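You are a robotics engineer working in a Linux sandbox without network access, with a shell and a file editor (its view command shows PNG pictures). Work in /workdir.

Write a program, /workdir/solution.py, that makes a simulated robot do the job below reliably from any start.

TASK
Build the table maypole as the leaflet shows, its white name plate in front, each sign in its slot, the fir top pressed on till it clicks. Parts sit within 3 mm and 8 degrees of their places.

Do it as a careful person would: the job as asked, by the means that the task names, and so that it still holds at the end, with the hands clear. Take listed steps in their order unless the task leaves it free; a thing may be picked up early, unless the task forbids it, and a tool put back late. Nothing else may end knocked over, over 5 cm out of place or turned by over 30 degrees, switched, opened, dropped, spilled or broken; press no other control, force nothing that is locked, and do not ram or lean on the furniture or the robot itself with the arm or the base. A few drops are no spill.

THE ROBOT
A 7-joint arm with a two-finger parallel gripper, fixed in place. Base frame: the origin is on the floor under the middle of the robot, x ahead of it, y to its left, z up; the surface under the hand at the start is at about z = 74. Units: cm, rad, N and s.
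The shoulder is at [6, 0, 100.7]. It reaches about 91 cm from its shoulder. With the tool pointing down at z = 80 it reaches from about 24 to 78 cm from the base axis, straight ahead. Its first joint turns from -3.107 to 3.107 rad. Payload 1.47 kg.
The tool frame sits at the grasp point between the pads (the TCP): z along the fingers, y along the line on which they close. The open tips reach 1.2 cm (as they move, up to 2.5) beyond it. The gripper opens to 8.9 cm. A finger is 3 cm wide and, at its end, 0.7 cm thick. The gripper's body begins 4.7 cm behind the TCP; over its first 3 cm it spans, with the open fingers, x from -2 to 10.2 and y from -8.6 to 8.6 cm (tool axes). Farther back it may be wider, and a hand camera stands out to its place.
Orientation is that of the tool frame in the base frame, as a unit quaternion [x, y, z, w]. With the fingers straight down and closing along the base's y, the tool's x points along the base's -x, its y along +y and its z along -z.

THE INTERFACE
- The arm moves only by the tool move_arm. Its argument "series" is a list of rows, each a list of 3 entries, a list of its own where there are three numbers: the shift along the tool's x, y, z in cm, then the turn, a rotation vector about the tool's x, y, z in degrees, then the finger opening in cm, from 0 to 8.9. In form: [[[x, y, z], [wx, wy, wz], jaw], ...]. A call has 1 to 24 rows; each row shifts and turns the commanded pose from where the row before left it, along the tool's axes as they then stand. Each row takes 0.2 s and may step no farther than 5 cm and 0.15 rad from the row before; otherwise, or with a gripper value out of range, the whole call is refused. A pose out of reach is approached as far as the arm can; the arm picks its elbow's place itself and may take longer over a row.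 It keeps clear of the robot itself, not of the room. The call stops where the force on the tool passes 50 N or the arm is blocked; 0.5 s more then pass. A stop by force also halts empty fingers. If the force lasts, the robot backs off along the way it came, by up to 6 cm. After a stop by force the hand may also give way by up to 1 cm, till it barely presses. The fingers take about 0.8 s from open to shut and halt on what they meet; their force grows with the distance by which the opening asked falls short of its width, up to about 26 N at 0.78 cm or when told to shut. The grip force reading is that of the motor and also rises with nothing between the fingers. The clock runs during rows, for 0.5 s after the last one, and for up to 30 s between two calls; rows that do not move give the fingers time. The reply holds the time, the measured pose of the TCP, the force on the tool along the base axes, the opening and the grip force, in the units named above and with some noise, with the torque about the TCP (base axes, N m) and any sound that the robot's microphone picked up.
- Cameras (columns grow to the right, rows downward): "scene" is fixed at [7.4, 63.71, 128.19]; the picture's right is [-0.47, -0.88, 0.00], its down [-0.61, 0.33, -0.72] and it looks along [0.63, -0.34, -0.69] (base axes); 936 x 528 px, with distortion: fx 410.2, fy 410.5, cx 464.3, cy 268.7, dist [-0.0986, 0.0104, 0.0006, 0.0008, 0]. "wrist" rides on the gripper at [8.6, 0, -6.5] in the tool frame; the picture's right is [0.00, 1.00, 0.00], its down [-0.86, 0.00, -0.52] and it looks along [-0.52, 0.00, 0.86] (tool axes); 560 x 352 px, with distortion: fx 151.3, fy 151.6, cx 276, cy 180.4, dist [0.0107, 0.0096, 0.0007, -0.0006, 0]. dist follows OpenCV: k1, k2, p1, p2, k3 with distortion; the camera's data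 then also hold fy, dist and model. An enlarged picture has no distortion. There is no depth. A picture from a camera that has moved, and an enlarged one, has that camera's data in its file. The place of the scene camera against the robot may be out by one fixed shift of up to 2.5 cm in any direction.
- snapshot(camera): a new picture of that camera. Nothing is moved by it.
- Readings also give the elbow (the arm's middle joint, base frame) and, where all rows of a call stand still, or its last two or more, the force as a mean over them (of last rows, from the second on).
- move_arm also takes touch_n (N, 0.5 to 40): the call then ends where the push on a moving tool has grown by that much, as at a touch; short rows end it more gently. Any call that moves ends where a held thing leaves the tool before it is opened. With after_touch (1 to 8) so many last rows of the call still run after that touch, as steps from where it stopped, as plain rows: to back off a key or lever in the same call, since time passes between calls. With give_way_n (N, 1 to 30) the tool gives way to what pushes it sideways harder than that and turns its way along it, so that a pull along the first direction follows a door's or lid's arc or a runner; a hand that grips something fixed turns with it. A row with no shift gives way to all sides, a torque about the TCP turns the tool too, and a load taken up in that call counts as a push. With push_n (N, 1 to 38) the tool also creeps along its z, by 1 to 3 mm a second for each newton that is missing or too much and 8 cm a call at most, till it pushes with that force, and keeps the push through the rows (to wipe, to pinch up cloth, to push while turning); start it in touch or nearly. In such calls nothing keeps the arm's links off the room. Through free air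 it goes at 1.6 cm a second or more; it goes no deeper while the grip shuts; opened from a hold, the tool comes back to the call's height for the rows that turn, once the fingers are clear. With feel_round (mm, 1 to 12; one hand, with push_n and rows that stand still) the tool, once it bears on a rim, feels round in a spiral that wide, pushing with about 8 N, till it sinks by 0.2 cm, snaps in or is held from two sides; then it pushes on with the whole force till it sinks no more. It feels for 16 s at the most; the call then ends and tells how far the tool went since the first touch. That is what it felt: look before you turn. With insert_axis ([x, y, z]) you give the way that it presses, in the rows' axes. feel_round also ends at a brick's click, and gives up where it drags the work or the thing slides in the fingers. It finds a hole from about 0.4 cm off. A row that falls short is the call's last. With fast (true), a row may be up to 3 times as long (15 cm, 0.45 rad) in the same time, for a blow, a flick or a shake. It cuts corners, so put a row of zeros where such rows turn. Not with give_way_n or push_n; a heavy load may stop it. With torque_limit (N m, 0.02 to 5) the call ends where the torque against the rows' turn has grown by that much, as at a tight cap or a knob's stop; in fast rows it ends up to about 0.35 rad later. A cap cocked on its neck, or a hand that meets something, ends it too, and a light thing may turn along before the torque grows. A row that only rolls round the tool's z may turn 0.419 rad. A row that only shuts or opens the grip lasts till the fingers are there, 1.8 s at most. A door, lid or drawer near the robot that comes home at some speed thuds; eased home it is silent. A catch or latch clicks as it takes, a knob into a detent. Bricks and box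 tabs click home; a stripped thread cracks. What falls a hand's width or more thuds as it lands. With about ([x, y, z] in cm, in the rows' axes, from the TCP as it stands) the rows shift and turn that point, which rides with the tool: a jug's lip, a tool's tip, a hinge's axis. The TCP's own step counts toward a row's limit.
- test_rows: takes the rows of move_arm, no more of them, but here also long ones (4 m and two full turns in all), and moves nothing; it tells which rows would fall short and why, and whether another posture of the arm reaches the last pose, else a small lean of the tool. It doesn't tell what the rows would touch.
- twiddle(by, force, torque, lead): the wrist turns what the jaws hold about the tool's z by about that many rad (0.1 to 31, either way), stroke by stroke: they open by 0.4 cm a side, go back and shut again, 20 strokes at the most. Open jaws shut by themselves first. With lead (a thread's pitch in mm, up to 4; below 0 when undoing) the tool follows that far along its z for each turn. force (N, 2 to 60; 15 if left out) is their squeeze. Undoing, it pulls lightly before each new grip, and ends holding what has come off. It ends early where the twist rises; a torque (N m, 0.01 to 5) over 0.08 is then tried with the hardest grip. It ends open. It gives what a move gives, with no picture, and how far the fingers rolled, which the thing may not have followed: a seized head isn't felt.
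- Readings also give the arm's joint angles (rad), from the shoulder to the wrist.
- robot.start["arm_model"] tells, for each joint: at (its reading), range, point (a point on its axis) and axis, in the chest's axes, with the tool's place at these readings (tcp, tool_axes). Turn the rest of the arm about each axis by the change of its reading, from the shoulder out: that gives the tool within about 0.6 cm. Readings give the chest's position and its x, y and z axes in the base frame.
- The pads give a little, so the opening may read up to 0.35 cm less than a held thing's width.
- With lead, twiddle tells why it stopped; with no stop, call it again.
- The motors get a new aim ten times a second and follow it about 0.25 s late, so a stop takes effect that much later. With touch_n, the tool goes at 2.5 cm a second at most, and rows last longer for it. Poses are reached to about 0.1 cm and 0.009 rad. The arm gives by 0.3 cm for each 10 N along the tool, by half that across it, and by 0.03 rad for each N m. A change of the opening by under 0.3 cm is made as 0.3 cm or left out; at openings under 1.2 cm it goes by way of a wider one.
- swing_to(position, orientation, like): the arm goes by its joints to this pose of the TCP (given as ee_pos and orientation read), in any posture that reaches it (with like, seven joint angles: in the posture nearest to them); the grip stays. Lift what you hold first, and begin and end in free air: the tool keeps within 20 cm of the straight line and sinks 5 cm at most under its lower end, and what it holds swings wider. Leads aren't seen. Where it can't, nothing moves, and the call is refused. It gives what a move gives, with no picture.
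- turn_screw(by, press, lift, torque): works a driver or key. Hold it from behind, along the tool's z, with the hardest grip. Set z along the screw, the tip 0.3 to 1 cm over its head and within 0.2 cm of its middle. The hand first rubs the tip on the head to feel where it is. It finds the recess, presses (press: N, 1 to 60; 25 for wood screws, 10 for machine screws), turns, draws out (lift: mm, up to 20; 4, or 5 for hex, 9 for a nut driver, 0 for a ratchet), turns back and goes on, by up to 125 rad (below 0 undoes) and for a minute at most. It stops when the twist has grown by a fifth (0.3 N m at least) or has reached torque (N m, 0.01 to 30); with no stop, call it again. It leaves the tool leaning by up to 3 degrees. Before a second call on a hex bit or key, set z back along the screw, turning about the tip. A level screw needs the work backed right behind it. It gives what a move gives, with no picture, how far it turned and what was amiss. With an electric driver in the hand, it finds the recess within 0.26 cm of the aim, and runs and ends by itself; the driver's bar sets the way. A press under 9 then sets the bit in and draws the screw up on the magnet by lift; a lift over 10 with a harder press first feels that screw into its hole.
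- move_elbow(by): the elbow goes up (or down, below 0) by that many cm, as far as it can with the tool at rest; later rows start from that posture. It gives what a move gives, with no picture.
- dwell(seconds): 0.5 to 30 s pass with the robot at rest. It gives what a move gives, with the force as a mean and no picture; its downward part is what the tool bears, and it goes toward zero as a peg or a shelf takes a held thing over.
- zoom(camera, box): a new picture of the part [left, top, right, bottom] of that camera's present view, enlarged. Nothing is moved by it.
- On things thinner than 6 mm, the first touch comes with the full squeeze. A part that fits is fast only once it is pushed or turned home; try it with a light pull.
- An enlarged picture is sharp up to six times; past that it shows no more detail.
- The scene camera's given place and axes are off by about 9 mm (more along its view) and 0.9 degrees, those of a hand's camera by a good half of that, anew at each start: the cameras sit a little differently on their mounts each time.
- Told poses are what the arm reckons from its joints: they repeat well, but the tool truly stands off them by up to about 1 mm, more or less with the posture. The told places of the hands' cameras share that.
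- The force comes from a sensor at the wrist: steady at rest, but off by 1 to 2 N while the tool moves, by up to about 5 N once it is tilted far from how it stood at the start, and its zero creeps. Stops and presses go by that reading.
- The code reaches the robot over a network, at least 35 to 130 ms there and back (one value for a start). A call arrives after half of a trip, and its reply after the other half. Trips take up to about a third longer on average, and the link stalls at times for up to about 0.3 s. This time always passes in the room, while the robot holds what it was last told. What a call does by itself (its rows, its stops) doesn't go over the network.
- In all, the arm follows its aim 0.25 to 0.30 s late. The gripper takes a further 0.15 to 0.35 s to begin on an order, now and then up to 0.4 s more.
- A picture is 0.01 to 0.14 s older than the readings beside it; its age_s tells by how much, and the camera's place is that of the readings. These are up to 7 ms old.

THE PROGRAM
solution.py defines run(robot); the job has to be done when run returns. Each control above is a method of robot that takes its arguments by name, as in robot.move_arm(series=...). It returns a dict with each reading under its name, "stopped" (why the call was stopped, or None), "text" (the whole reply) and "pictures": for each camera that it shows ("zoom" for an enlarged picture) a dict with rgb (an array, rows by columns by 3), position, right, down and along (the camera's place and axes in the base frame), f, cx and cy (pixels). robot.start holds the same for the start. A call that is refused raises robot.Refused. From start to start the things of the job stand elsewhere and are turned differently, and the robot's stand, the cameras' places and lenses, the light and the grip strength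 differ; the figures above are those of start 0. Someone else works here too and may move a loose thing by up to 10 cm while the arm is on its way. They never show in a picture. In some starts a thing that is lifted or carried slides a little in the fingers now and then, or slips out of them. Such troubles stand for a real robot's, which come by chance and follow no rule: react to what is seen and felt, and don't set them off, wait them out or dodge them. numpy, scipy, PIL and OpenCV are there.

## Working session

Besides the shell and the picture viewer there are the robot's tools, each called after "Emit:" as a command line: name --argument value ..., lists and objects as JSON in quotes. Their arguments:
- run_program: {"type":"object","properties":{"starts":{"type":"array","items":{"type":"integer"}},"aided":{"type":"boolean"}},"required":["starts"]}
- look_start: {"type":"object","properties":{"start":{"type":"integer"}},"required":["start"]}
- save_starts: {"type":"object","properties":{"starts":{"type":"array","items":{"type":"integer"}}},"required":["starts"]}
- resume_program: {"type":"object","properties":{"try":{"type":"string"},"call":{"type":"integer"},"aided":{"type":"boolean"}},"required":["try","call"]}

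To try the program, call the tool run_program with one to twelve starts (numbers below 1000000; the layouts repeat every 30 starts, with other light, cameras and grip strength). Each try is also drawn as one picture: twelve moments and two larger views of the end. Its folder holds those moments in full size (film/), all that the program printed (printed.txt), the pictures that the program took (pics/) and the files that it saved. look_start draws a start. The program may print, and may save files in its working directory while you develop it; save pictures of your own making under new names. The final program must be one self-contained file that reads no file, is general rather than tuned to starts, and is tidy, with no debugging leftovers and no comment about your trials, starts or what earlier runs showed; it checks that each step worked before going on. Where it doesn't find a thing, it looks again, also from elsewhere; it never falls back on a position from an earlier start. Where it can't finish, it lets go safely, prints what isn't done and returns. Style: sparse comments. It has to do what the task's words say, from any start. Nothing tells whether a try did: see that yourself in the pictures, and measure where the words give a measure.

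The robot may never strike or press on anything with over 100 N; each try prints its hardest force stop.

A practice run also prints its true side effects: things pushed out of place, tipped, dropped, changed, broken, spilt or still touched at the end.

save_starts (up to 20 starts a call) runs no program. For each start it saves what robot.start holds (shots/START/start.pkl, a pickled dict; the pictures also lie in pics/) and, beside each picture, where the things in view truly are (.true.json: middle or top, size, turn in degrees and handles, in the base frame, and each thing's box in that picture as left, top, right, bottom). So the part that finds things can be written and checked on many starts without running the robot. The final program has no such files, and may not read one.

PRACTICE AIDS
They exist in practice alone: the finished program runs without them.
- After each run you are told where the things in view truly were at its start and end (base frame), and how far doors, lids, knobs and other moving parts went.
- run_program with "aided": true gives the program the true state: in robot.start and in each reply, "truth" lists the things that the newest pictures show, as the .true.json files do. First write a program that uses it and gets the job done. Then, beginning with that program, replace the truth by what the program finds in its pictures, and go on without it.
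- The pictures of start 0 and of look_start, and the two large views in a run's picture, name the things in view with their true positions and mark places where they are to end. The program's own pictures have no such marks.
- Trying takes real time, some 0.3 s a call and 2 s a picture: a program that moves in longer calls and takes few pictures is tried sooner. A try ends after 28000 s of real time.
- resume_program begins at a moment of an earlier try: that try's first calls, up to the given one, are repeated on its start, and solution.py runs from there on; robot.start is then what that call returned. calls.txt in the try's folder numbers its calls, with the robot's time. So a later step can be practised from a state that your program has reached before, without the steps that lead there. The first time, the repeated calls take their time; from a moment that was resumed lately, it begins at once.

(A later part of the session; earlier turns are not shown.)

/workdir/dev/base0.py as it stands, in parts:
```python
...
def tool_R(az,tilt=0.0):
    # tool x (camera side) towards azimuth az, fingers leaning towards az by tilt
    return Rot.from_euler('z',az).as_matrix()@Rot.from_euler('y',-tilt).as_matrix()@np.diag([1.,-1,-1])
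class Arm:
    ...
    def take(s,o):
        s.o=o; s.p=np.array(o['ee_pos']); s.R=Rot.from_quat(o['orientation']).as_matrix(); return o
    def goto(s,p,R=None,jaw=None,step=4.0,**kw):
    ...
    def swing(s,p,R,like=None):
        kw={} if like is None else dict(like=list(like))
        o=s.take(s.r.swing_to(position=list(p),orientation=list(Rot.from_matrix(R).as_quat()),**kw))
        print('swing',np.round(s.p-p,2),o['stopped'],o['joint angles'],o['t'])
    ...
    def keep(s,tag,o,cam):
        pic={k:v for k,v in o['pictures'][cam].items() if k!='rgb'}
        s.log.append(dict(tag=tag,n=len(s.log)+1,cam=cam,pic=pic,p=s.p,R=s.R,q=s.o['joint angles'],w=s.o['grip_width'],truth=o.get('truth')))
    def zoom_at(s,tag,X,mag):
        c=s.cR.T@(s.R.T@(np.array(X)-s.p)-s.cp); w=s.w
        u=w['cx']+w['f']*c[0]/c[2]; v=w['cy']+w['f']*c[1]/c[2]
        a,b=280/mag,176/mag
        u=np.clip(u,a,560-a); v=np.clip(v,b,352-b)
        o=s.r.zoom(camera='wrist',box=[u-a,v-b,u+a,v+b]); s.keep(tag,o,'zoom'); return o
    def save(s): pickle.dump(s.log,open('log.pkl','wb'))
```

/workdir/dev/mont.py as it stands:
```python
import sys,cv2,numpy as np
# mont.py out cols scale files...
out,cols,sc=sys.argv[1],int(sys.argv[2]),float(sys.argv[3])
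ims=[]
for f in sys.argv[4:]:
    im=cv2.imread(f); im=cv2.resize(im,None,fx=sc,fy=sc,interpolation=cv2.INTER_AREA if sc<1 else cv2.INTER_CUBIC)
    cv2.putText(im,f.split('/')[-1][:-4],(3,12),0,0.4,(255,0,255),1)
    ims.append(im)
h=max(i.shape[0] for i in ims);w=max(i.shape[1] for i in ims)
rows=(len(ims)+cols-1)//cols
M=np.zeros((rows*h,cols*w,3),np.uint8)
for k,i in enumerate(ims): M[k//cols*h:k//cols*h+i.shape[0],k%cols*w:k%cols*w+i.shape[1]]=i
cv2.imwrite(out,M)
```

View /workdir/dev/a.png

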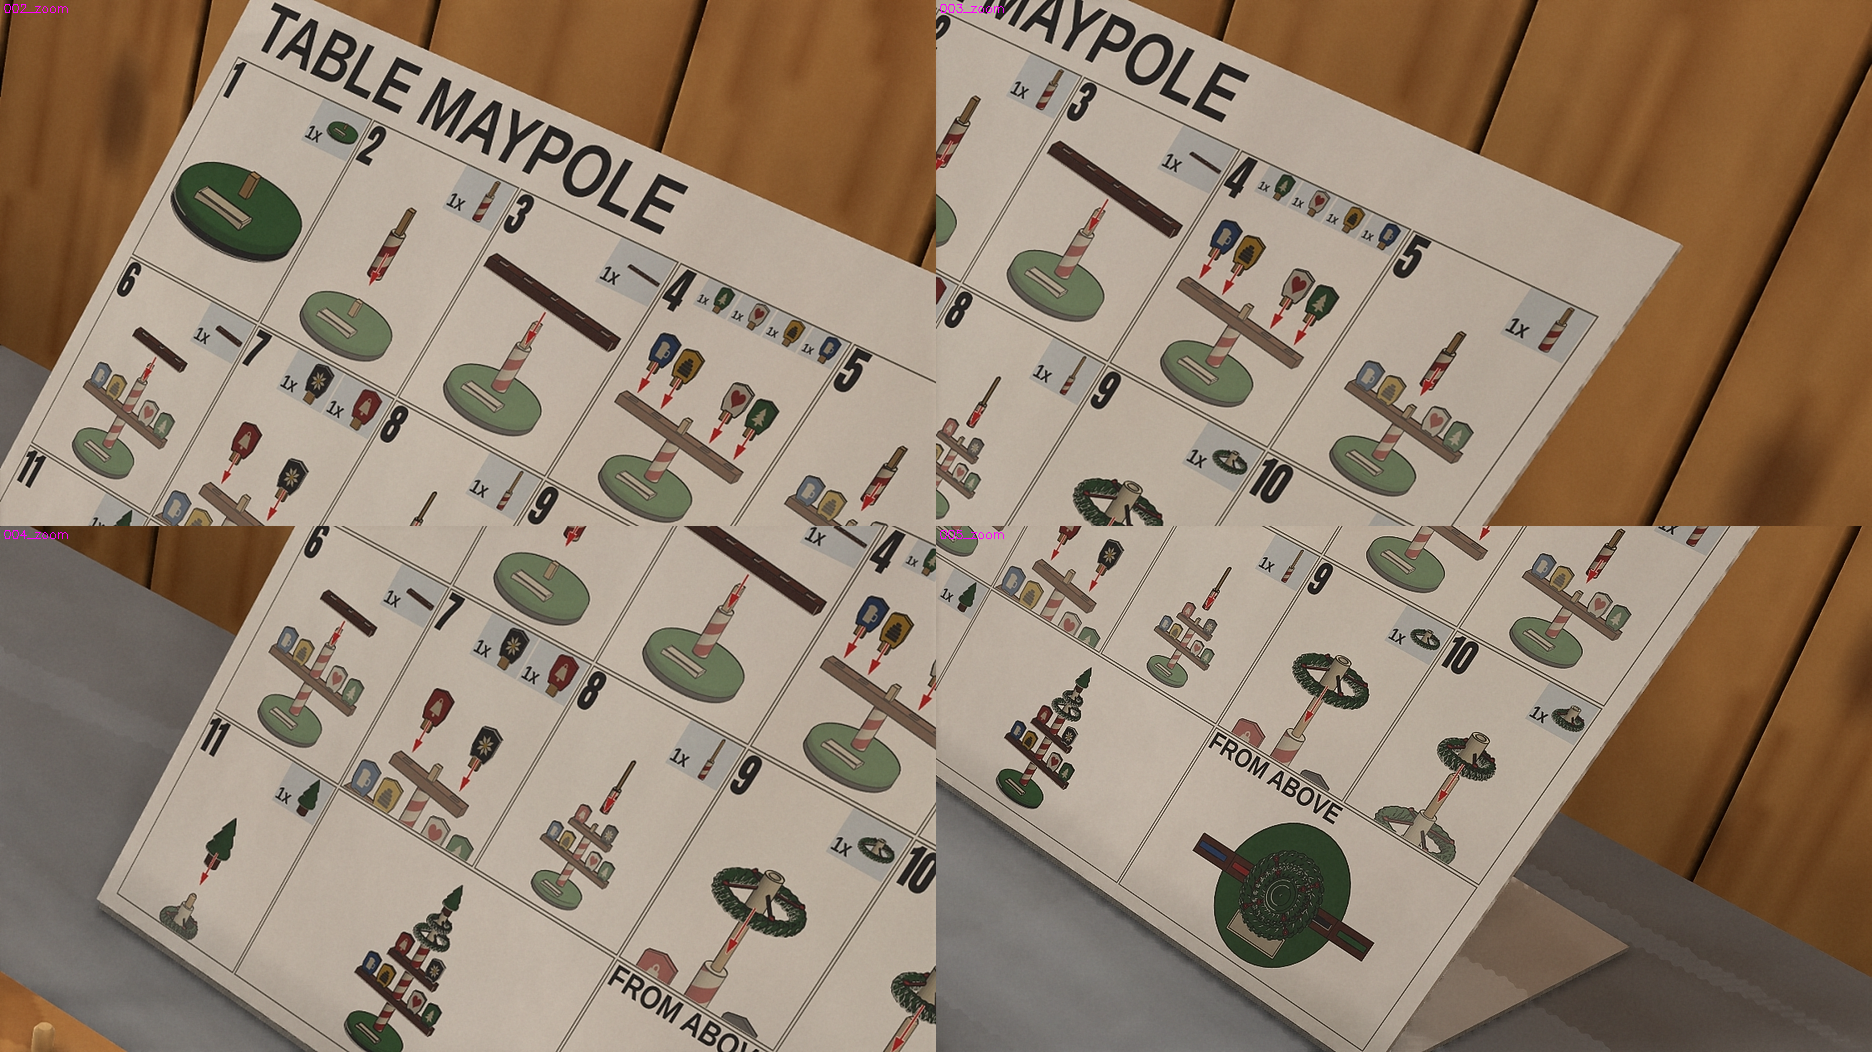

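View /workdir/dev/b.png

```text
The path /workdir/dev/b.png does not exist. Please provide a valid path.
```

```bash
cd /workdir; ls runs/005_start2/pics | grep png | tr '\n' ' '; df -h /workdir | tail -1
```

```text
000_scene.png 000_wrist.png 002_wrist.png 004_wrist.png 005_zoom.png 008_wrist.png 009_zoom.png 011_wrist.png 012_zoom.png 014_wrist.png 015_zoom.png 017_wrist.png 018_zoom.png 023_zoom.png 026_zoom.png 028_zoom.png 033_zoom.png 036_zoom.png 038_zoom.png 044_zoom.png 046_zoom.png 049_zoom.png 054_zoom.png 056_zoom.png 059_zoom.png 064_zoom.png 066_zoom.png 069_zoom.png 073_zoom.png 076_zoom.png 078_zoom.png 083_zoom.png 085_zoom.png 088_zoom.png 093_zoom.png 095_zoom.png 098_zoom.png 103_zoom.png 105_zoom.png 108_zoom.png 112_zoom.png 115_zoom.png 117_zoom.png /dev/vda        252G  1.5G   80G   2% /
```

```bash
cd /workdir; P=runs/005_start2/pics; python3 dev/mont.py dev/a.png 3 1 $P/{002,005,014,015,018,023,028,033,038,046,056,064}*png && python3 dev/mont.py dev/b.png 3 1 $P/{073,076,083,085,093,098,103,105,108,112,115,117}*png
```

```text
(no output)
```

View /workdir/dev/a.png

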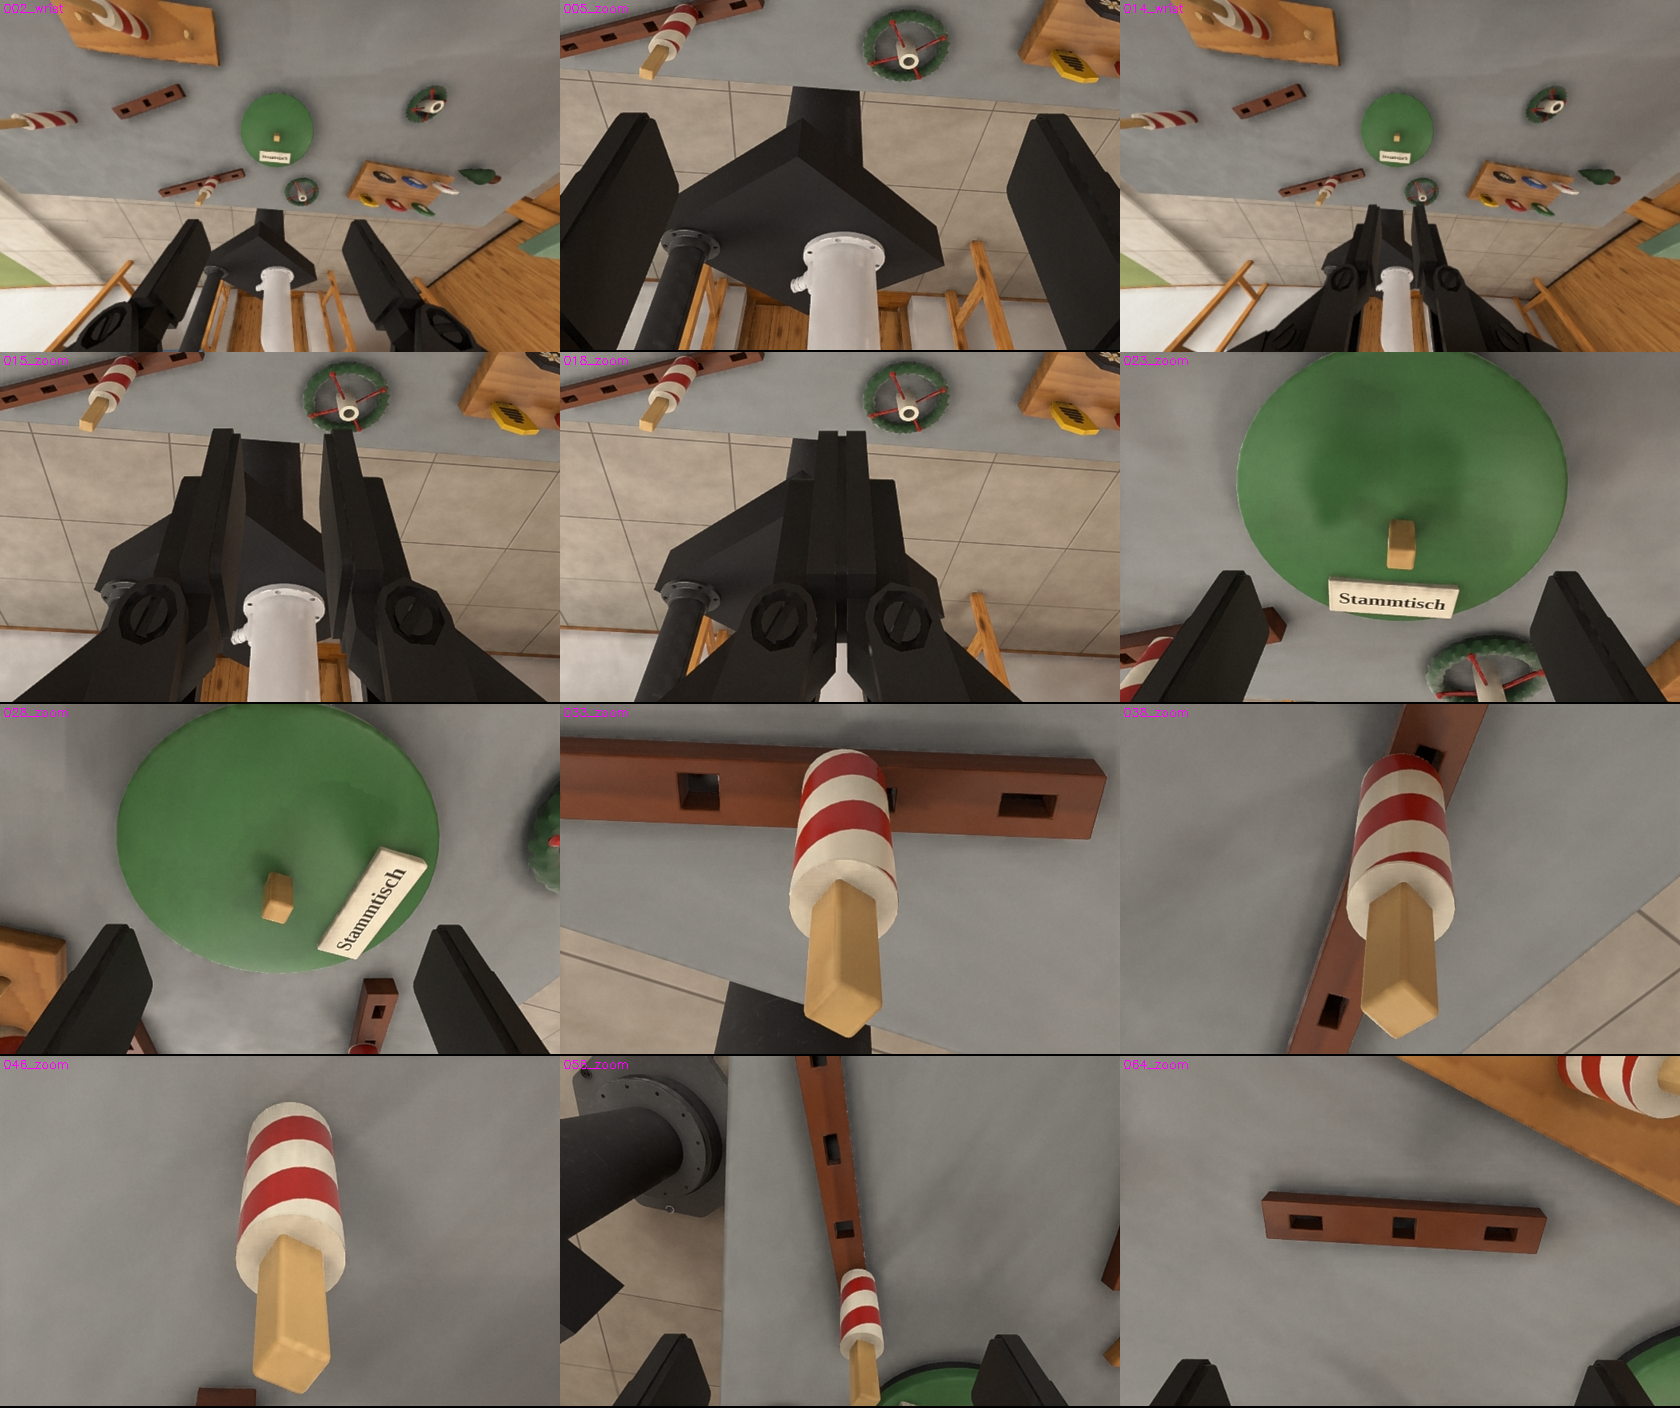

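View /workdir/dev/b.png

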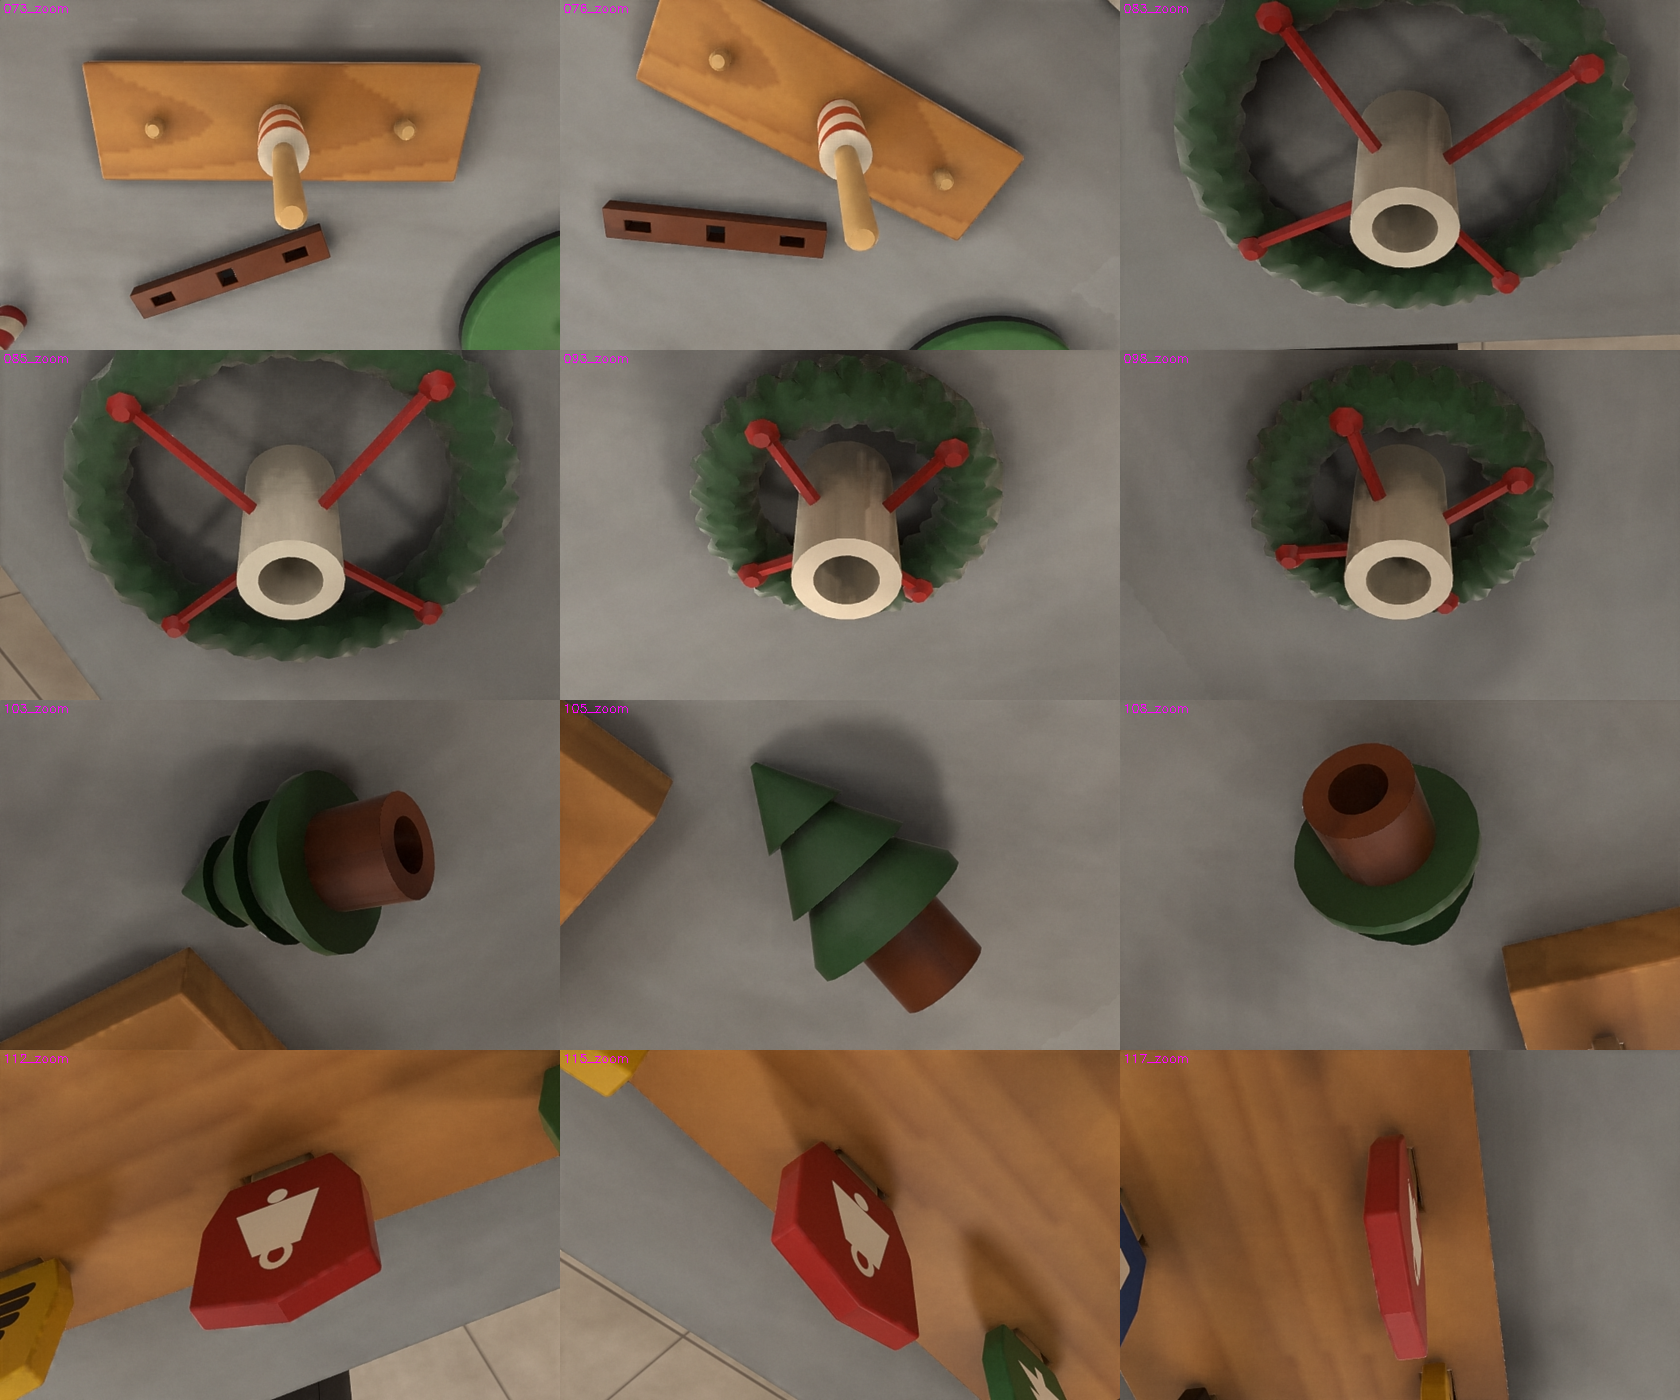

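```bash
cd /workdir; cat dev/base0.py > solution.py; cat >> solution.py <<'E'
def run(robot):
    a=Arm(robot)
    T={}
    for t in robot.start['truth']: T.setdefault(t['name'],[]).append(t)
    def az(p): return np.arctan2(p[1],p[0]-6)
    S=robot.start['pictures']['scene']
    def scene(tag,X,mag=6):
        d=np.array(X)-S['position']; c=np.array([d@S['right'],d@S['down'],d@S['along']]); x=c[:2]/c[2]; r2=x@x; x=x*(1+S['dist'][0]*r2+S['dist'][1]*r2*r2)
        u,v=S['cx']+S['f']*x[0],S['cy']+S['f']*x[1]; w,h=468/mag,264/mag
        u=np.clip(u,w,936-w); v=np.clip(v,h,528-h)
        a.keep(tag,robot.zoom(camera='scene',box=[u-w,v-h,u+w,v+h]),'zoom')
    f=np.array(T['maypole foot'][0]['centre'])
    a.swing([f[0],f[1],95],tool_R(az(f)),[az(f),0,0,1.9,0,1.2,0])
    def row(d,w=(0,0,0),n=1,**kw):
        o=a.take(robot.move_arm(series=[[list(a.R.T@np.array(d,float)),list(w),a.jaw]]*n,**kw)); print(d,w,o['ee_pos'],o['orientation'],o['joint angles'],o['force'],o['stopped'])
    for k in range(2): row([0,0,0])
    for k in range(6): row([0.02,0,0])
    for k in range(6): row([-0.02,0,0])
    for k in range(4): row([0,0,-0.05])
    for k in range(3): row([0,0,-1])
    for k in range(2): row([0,0,0])
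    for k in range(3): row([0,0,1])
    row([0,0,0],n=10)
    for k in range(4): row([0,0,0],[0,0.2,0])
    for k in range(4): row([0,0,0],[0,0,0.2])
    for name,dz,op,rel in [('striped pole section',1.5,5,0),('striped pole tip',2.2,5,0),('blue stein sign',2.5,3,0),('large wreath',2.9,4,0)]:
        t=min(T[name],key=lambda t:np.hypot(*t['centre'][:2])); c=np.array(t['centre']); y=np.radians(t['yaw'])
        q=np.pi if 'sign' in name else np.pi/2
        y=y+q*np.round((az(c)-y)/q)
        R=tool_R(y)
        a.goto([c[0],c[1],96],R,op)
        a.goto(c+[0,0,dz],R)
        a.zoom_at(name,c,2.5)
        o=a.goto(a.p,a.R,0); print(o['text'])
        a.zoom_at(name,c,2.5)
        p0=a.p.copy(); R0=a.R.copy()
        a.goto(p0+[0,0,16],R0); a.zoom_at(name,c+[0,0,16],3)
        d=S['position']-[40,35,100]
        a.goto([40,35,102],tool_R(np.arctan2(d[1],d[0])-0.8,0))
        a.goto([40,40,106],tool_R(np.arctan2(d[1],d[0])-0.8,1.3))
        X=a.p+a.R@R0.T@(c-p0)
        scene(name,X,4); a.zoom_at(name,X,3)
        a.goto([40,40,108],tool_R(np.arctan2(d[1],d[0])-0.4,1.8)@Rot.from_euler('z',0.7).as_matrix())
        X=a.p+a.R@R0.T@(c-p0)
        scene(name,X,4)
        a.goto([40,35,102],tool_R(0.7,0))
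        a.swing(p0+[0,0,16],R0,[az(c),0,0,1.9,0,1.2,0]); a.goto(p0+[0,0,2],R0); o=a.goto(p0,R0,touch_n=5); print(o['text']); a.goto(a.p,a.R,op); a.goto(p0+[0,0,16],R0)
    a.save()
    print('\n'*3+' '*2500)
E
```

```text
(no output)
```

Emit:
run_program --starts '[3]' --aided true

```text
start 3: the program ran to its end; ended at 145 s after 112 calls; force stops 0; side effects: none; picture: runs/006_start3/film.png
truly, at the start (base frame, cm): striped pole section middle [11.6, 53.2, 78.2], turned -109.0 degrees; long cross arm middle [23.6, 33.8, 74.6], turned -43.0 degrees; striped pole section middle [8.3, 61.7, 78.2], turned 158.0 degrees; short cross arm middle [5.5, 53.4, 74.6], turned -39.0 degrees; striped pole tip middle [24.7, 55.4, 81.4], turned -65.0 degrees; blue stein sign middle [45.2, 19.6, 77.0], turned -44.0 degrees; yellow skep sign middle [35.9, 19.8, 77.0], turned -44.0 degrees; white heart sign middle [50.1, 14.9, 77.0], turned -44.0 degrees; green fir sign middle [45.6, 10.3, 77.0], turned -44.0 degrees; red bell sign middle [40.8, 15.1, 77.0], turned -44.0 degrees; black flower sign middle [40.3, 24.4, 77.0], turned -44.0 degrees; large wreath middle [54.3, 34.1, 75.4], turned -143.0 degrees; small wreath middle [69.4, 7.7, 75.4], turned 110.0 degrees; little fir top middle [71.3, 24.3, 75.3], turned 8.0 degrees; peg board middle [24.7, 55.4, 75.2], turned -65.0 degrees; maypole foot middle [37.5, 38.9, 76.1], turned -45.0 degrees
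truly, at the end (base frame, cm): striped pole section middle [11.5, 53.2, 78.2], turned -110.0 degrees; long cross arm middle [23.6, 33.8, 74.6], turned -43.0 degrees; striped pole section middle [8.3, 61.7, 78.2], turned 158.0 degrees; short cross arm middle [5.5, 53.4, 74.6], turned -39.0 degrees; striped pole tip middle [24.8, 55.4, 81.4], turned -66.0 degrees; blue stein sign middle [45.1, 19.6, 77.0], turned -44.0 degrees; yellow skep sign middle [35.8, 19.8, 77.0], turned -44.0 degrees; white heart sign middle [50.1, 14.9, 77.0], turned -44.0 degrees; green fir sign middle [45.6, 10.3, 77.0], turned -44.0 degrees; red bell sign middle [40.7, 15.0, 77.0], turned -44.0 degrees; black flower sign middle [40.3, 24.4, 77.0], turned -44.0 degrees; large wreath middle [54.3, 34.0, 75.4], turned -143.0 degrees; small wreath middle [69.4, 7.7, 75.4], turned 110.0 degrees; little fir top middle [71.3, 24.3, 75.3], turned 8.0 degrees; maypole foot middle [37.5, 38.9, 76.1], turned -45.0 degrees; leaflet middle [67.5, 55.8, 87.3], turned -42.0 degrees
```

```bash
cd /workdir; R=runs/006_start3; head -36 $R/printed.txt | cut -d'[' -f1-4 | cut -c1-90; grep -A7 "^t:" $R/printed.txt | grep -E "grip|^force|ee_pos" | paste - - - - ; grep -v None $R/printed.txt | grep -v -E "^(t|ee_pos|orient|force|mean|torque|grip|joint|elbow|chest)" | cut -c1-250 | head; python3 dev/mont.py dev/a.png 4 0.5 $R/pics/*zoom.png;  python3 -c "
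import pickle
L=pickle.load(open('$R/log.pkl','rb'))
print({t['name']:t for l in L for t in l['truth'] if 'sign' not in t['name'] and 'pole' not in t['name'] and 'arm' not in t['name'] and 'wre' not in t['name']})"; ls $R/pics/*zoom.png | xargs -n1 basename | tr '\n' ' '
```

```text
swing [ 0.07  0.03 -0.03] None [0.901, 0.119, -0.01, 1.95, 0.0, 1.072, 0.002] 2.5
[0, 0, 0] (0, 0, 0) [37.52, 38.95, 94.97] [0.903, 0.431, 0.001, 0.0] 
[0, 0, 0] (0, 0, 0) [37.52, 38.95, 94.97] [0.903, 0.431, 0.001, 0.0] 
[0.02, 0, 0] (0, 0, 0) [37.52, 38.95, 94.97] [0.903, 0.431, 0.001, 0.0] 
[0.02, 0, 0] (0, 0, 0) [37.52, 38.95, 94.97] [0.903, 0.431, 0.001, 0.0] 
[0.02, 0, 0] (0, 0, 0) [37.52, 38.95, 94.97] [0.903, 0.431, 0.001, 0.0] 
[0.02, 0, 0] (0, 0, 0) [37.64, 38.87, 94.96] [0.903, 0.431, 0.001, 0.0] 
[0.02, 0, 0] (0, 0, 0) [37.63, 38.88, 94.96] [0.903, 0.431, 0.001, 0.0] 
[0.02, 0, 0] (0, 0, 0) [37.63, 38.88, 94.97] [0.903, 0.431, 0.001, 0.0] 
[-0.02, 0, 0] (0, 0, 0) [37.63, 38.88, 94.96] [0.903, 0.431, 0.001, 0.0] 
[-0.02, 0, 0] (0, 0, 0) [37.63, 38.88, 94.96] [0.903, 0.431, 0.001, 0.0] 
[-0.02, 0, 0] (0, 0, 0) [37.63, 38.88, 94.96] [0.903, 0.431, 0.001, 0.0] 
[-0.02, 0, 0] (0, 0, 0) [37.5, 38.95, 94.97] [0.903, 0.431, 0.001, 0.0] 
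[-0.02, 0, 0] (0, 0, 0) [37.52, 38.94, 94.98] [0.903, 0.431, 0.001, 0.0] 
[-0.02, 0, 0] (0, 0, 0) [37.52, 38.94, 94.97] [0.903, 0.431, 0.001, 0.0] 
[0, 0, -0.05] (0, 0, 0) [37.51, 38.94, 94.97] [0.903, 0.431, 0.001, 0.0] 
[0, 0, -0.05] (0, 0, 0) [37.53, 38.92, 94.87] [0.903, 0.431, 0.001, 0.0] 
[0, 0, -0.05] (0, 0, 0) [37.52, 38.92, 94.87] [0.903, 0.431, 0.001, 0.0] 
[0, 0, -0.05] (0, 0, 0) [37.54, 38.94, 94.77] [0.903, 0.431, 0.001, 0.0] 
[0, 0, -1] (0, 0, 0) [37.53, 38.86, 93.77] [0.903, 0.431, 0.001, 0.0] 
[0, 0, -1] (0, 0, 0) [37.54, 38.88, 92.82] [0.903, 0.431, 0.001, 0.0] 
[0, 0, -1] (0, 0, 0) [37.54, 38.89, 91.83] [0.903, 0.431, 0.001, 0.0] 
[0, 0, 0] (0, 0, 0) [37.51, 38.9, 91.8] [0.903, 0.431, 0.001, 0.0] 
[0, 0, 0] (0, 0, 0) [37.51, 38.9, 91.81] [0.903, 0.431, 0.001, 0.0] 
[0, 0, 1] (0, 0, 0) [37.46, 38.89, 92.81] [0.903, 0.43, 0.002, 0.0] 
[0, 0, 1] (0, 0, 0) [37.5, 38.94, 93.77] [0.903, 0.431, 0.001, 0.0] 
[0, 0, 1] (0, 0, 0) [37.52, 38.9, 94.85] [0.903, 0.43, 0.002, 0.0] 
[0, 0, 0] (0, 0, 0) [37.51, 38.89, 94.82] [0.903, 0.431, 0.001, 0.0] 
[0, 0, 0] [0, 0.2, 0] [37.51, 38.89, 94.82] 
[0, 0, 0] [0, 0.2, 0] [37.51, 38.89, 94.82] 
[0, 0, 0] [0, 0.2, 0] [37.5, 38.87, 94.82] 
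[0, 0, 0] [0, 0.2, 0] [37.51, 38.88, 94.82] 
[0, 0, 0] [0, 0, 0.2] [37.51, 38.88, 94.82] 
[0, 0, 0] [0, 0, 0.2] [37.51, 38.88, 94.82] 
[0, 0, 0] [0, 0, 0.2] [37.51, 38.88, 94.82] 
[0, 0, 0] [0, 0, 0.2] [37.51, 38.88, 94.82] 
ee_pos: [11.51, 53.23, 79.72]	force: [-0.1, 0.3, 0.0]	grip_width: 2.2	grip_force: 28.1
ee_pos: [11.43, 53.2, 79.73]	force: [-0.2, -0.2, 0.2]	grip_width: 2.2	grip_force: 28.8
ee_pos: [24.78, 55.41, 83.65]	force: [-0.1, -0.2, -0.3]	grip_width: 1.0	grip_force: 28.0
ee_pos: [24.79, 55.38, 83.68]	force: [0.2, -0.1, -0.2]	grip_width: 1.0	grip_force: 28.1
ee_pos: [45.15, 19.59, 79.43]	force: [-0.2, -0.3, -0.1]	grip_width: 0.6	grip_force: 27.3
ee_pos: [45.12, 19.65, 79.42]	force: [-0.1, -0.2, 0.5]	grip_width: 0.6	grip_force: 27.4
ee_pos: [54.32, 34.08, 78.33]	force: [0.0, -0.6, 0.3]	grip_width: 1.8	grip_force: 28.1
ee_pos: [54.24, 34.02, 78.34]	force: [-0.2, -0.6, 0.6]	grip_width: 1.8	grip_force: 28.2



                                                                                                                                                                                                                                                          
{'little fir top': {'name': 'little fir top', 'centre': [71.3, 24.3, 75.3], 'size': [3.6, 3.6, 5.7], 'yaw': 8.0, 'tilt': 113, 'foot_top_z': [72.1, 78.5]}, 'peg board': {'name': 'peg board', 'centre': [24.8, 55.4, 75.2], 'size': [20.0, 6.0, 2.4], 'yaw': -65.0, 'tilt': 0, 'foot_top_z': [74.0, 76.4]}, 'leaflet': {'name': 'leaflet', 'centre': [67.5, 55.8, 87.3], 'size': [42.0, 19.3, 26.5], 'yaw': -42.0, 'tilt': 0, 'foot_top_z': [74.0, 100.5]}}
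046_zoom.png 048_zoom.png 050_zoom.png 054_zoom.png 055_zoom.png 058_zoom.png 069_zoom.png 071_zoom.png 074_zoom.png 077_zoom.png 079_zoom.png 081_zoom.png 093_zoom.png 095_zoom.png 097_zoom.png 102_zoom.png 103_zoom.png 105_zoom.png 117_zoom.png 119_zoom.png 121_zoom.png 125_zoom.png 126_zoom.png 128_zoom.png 
```

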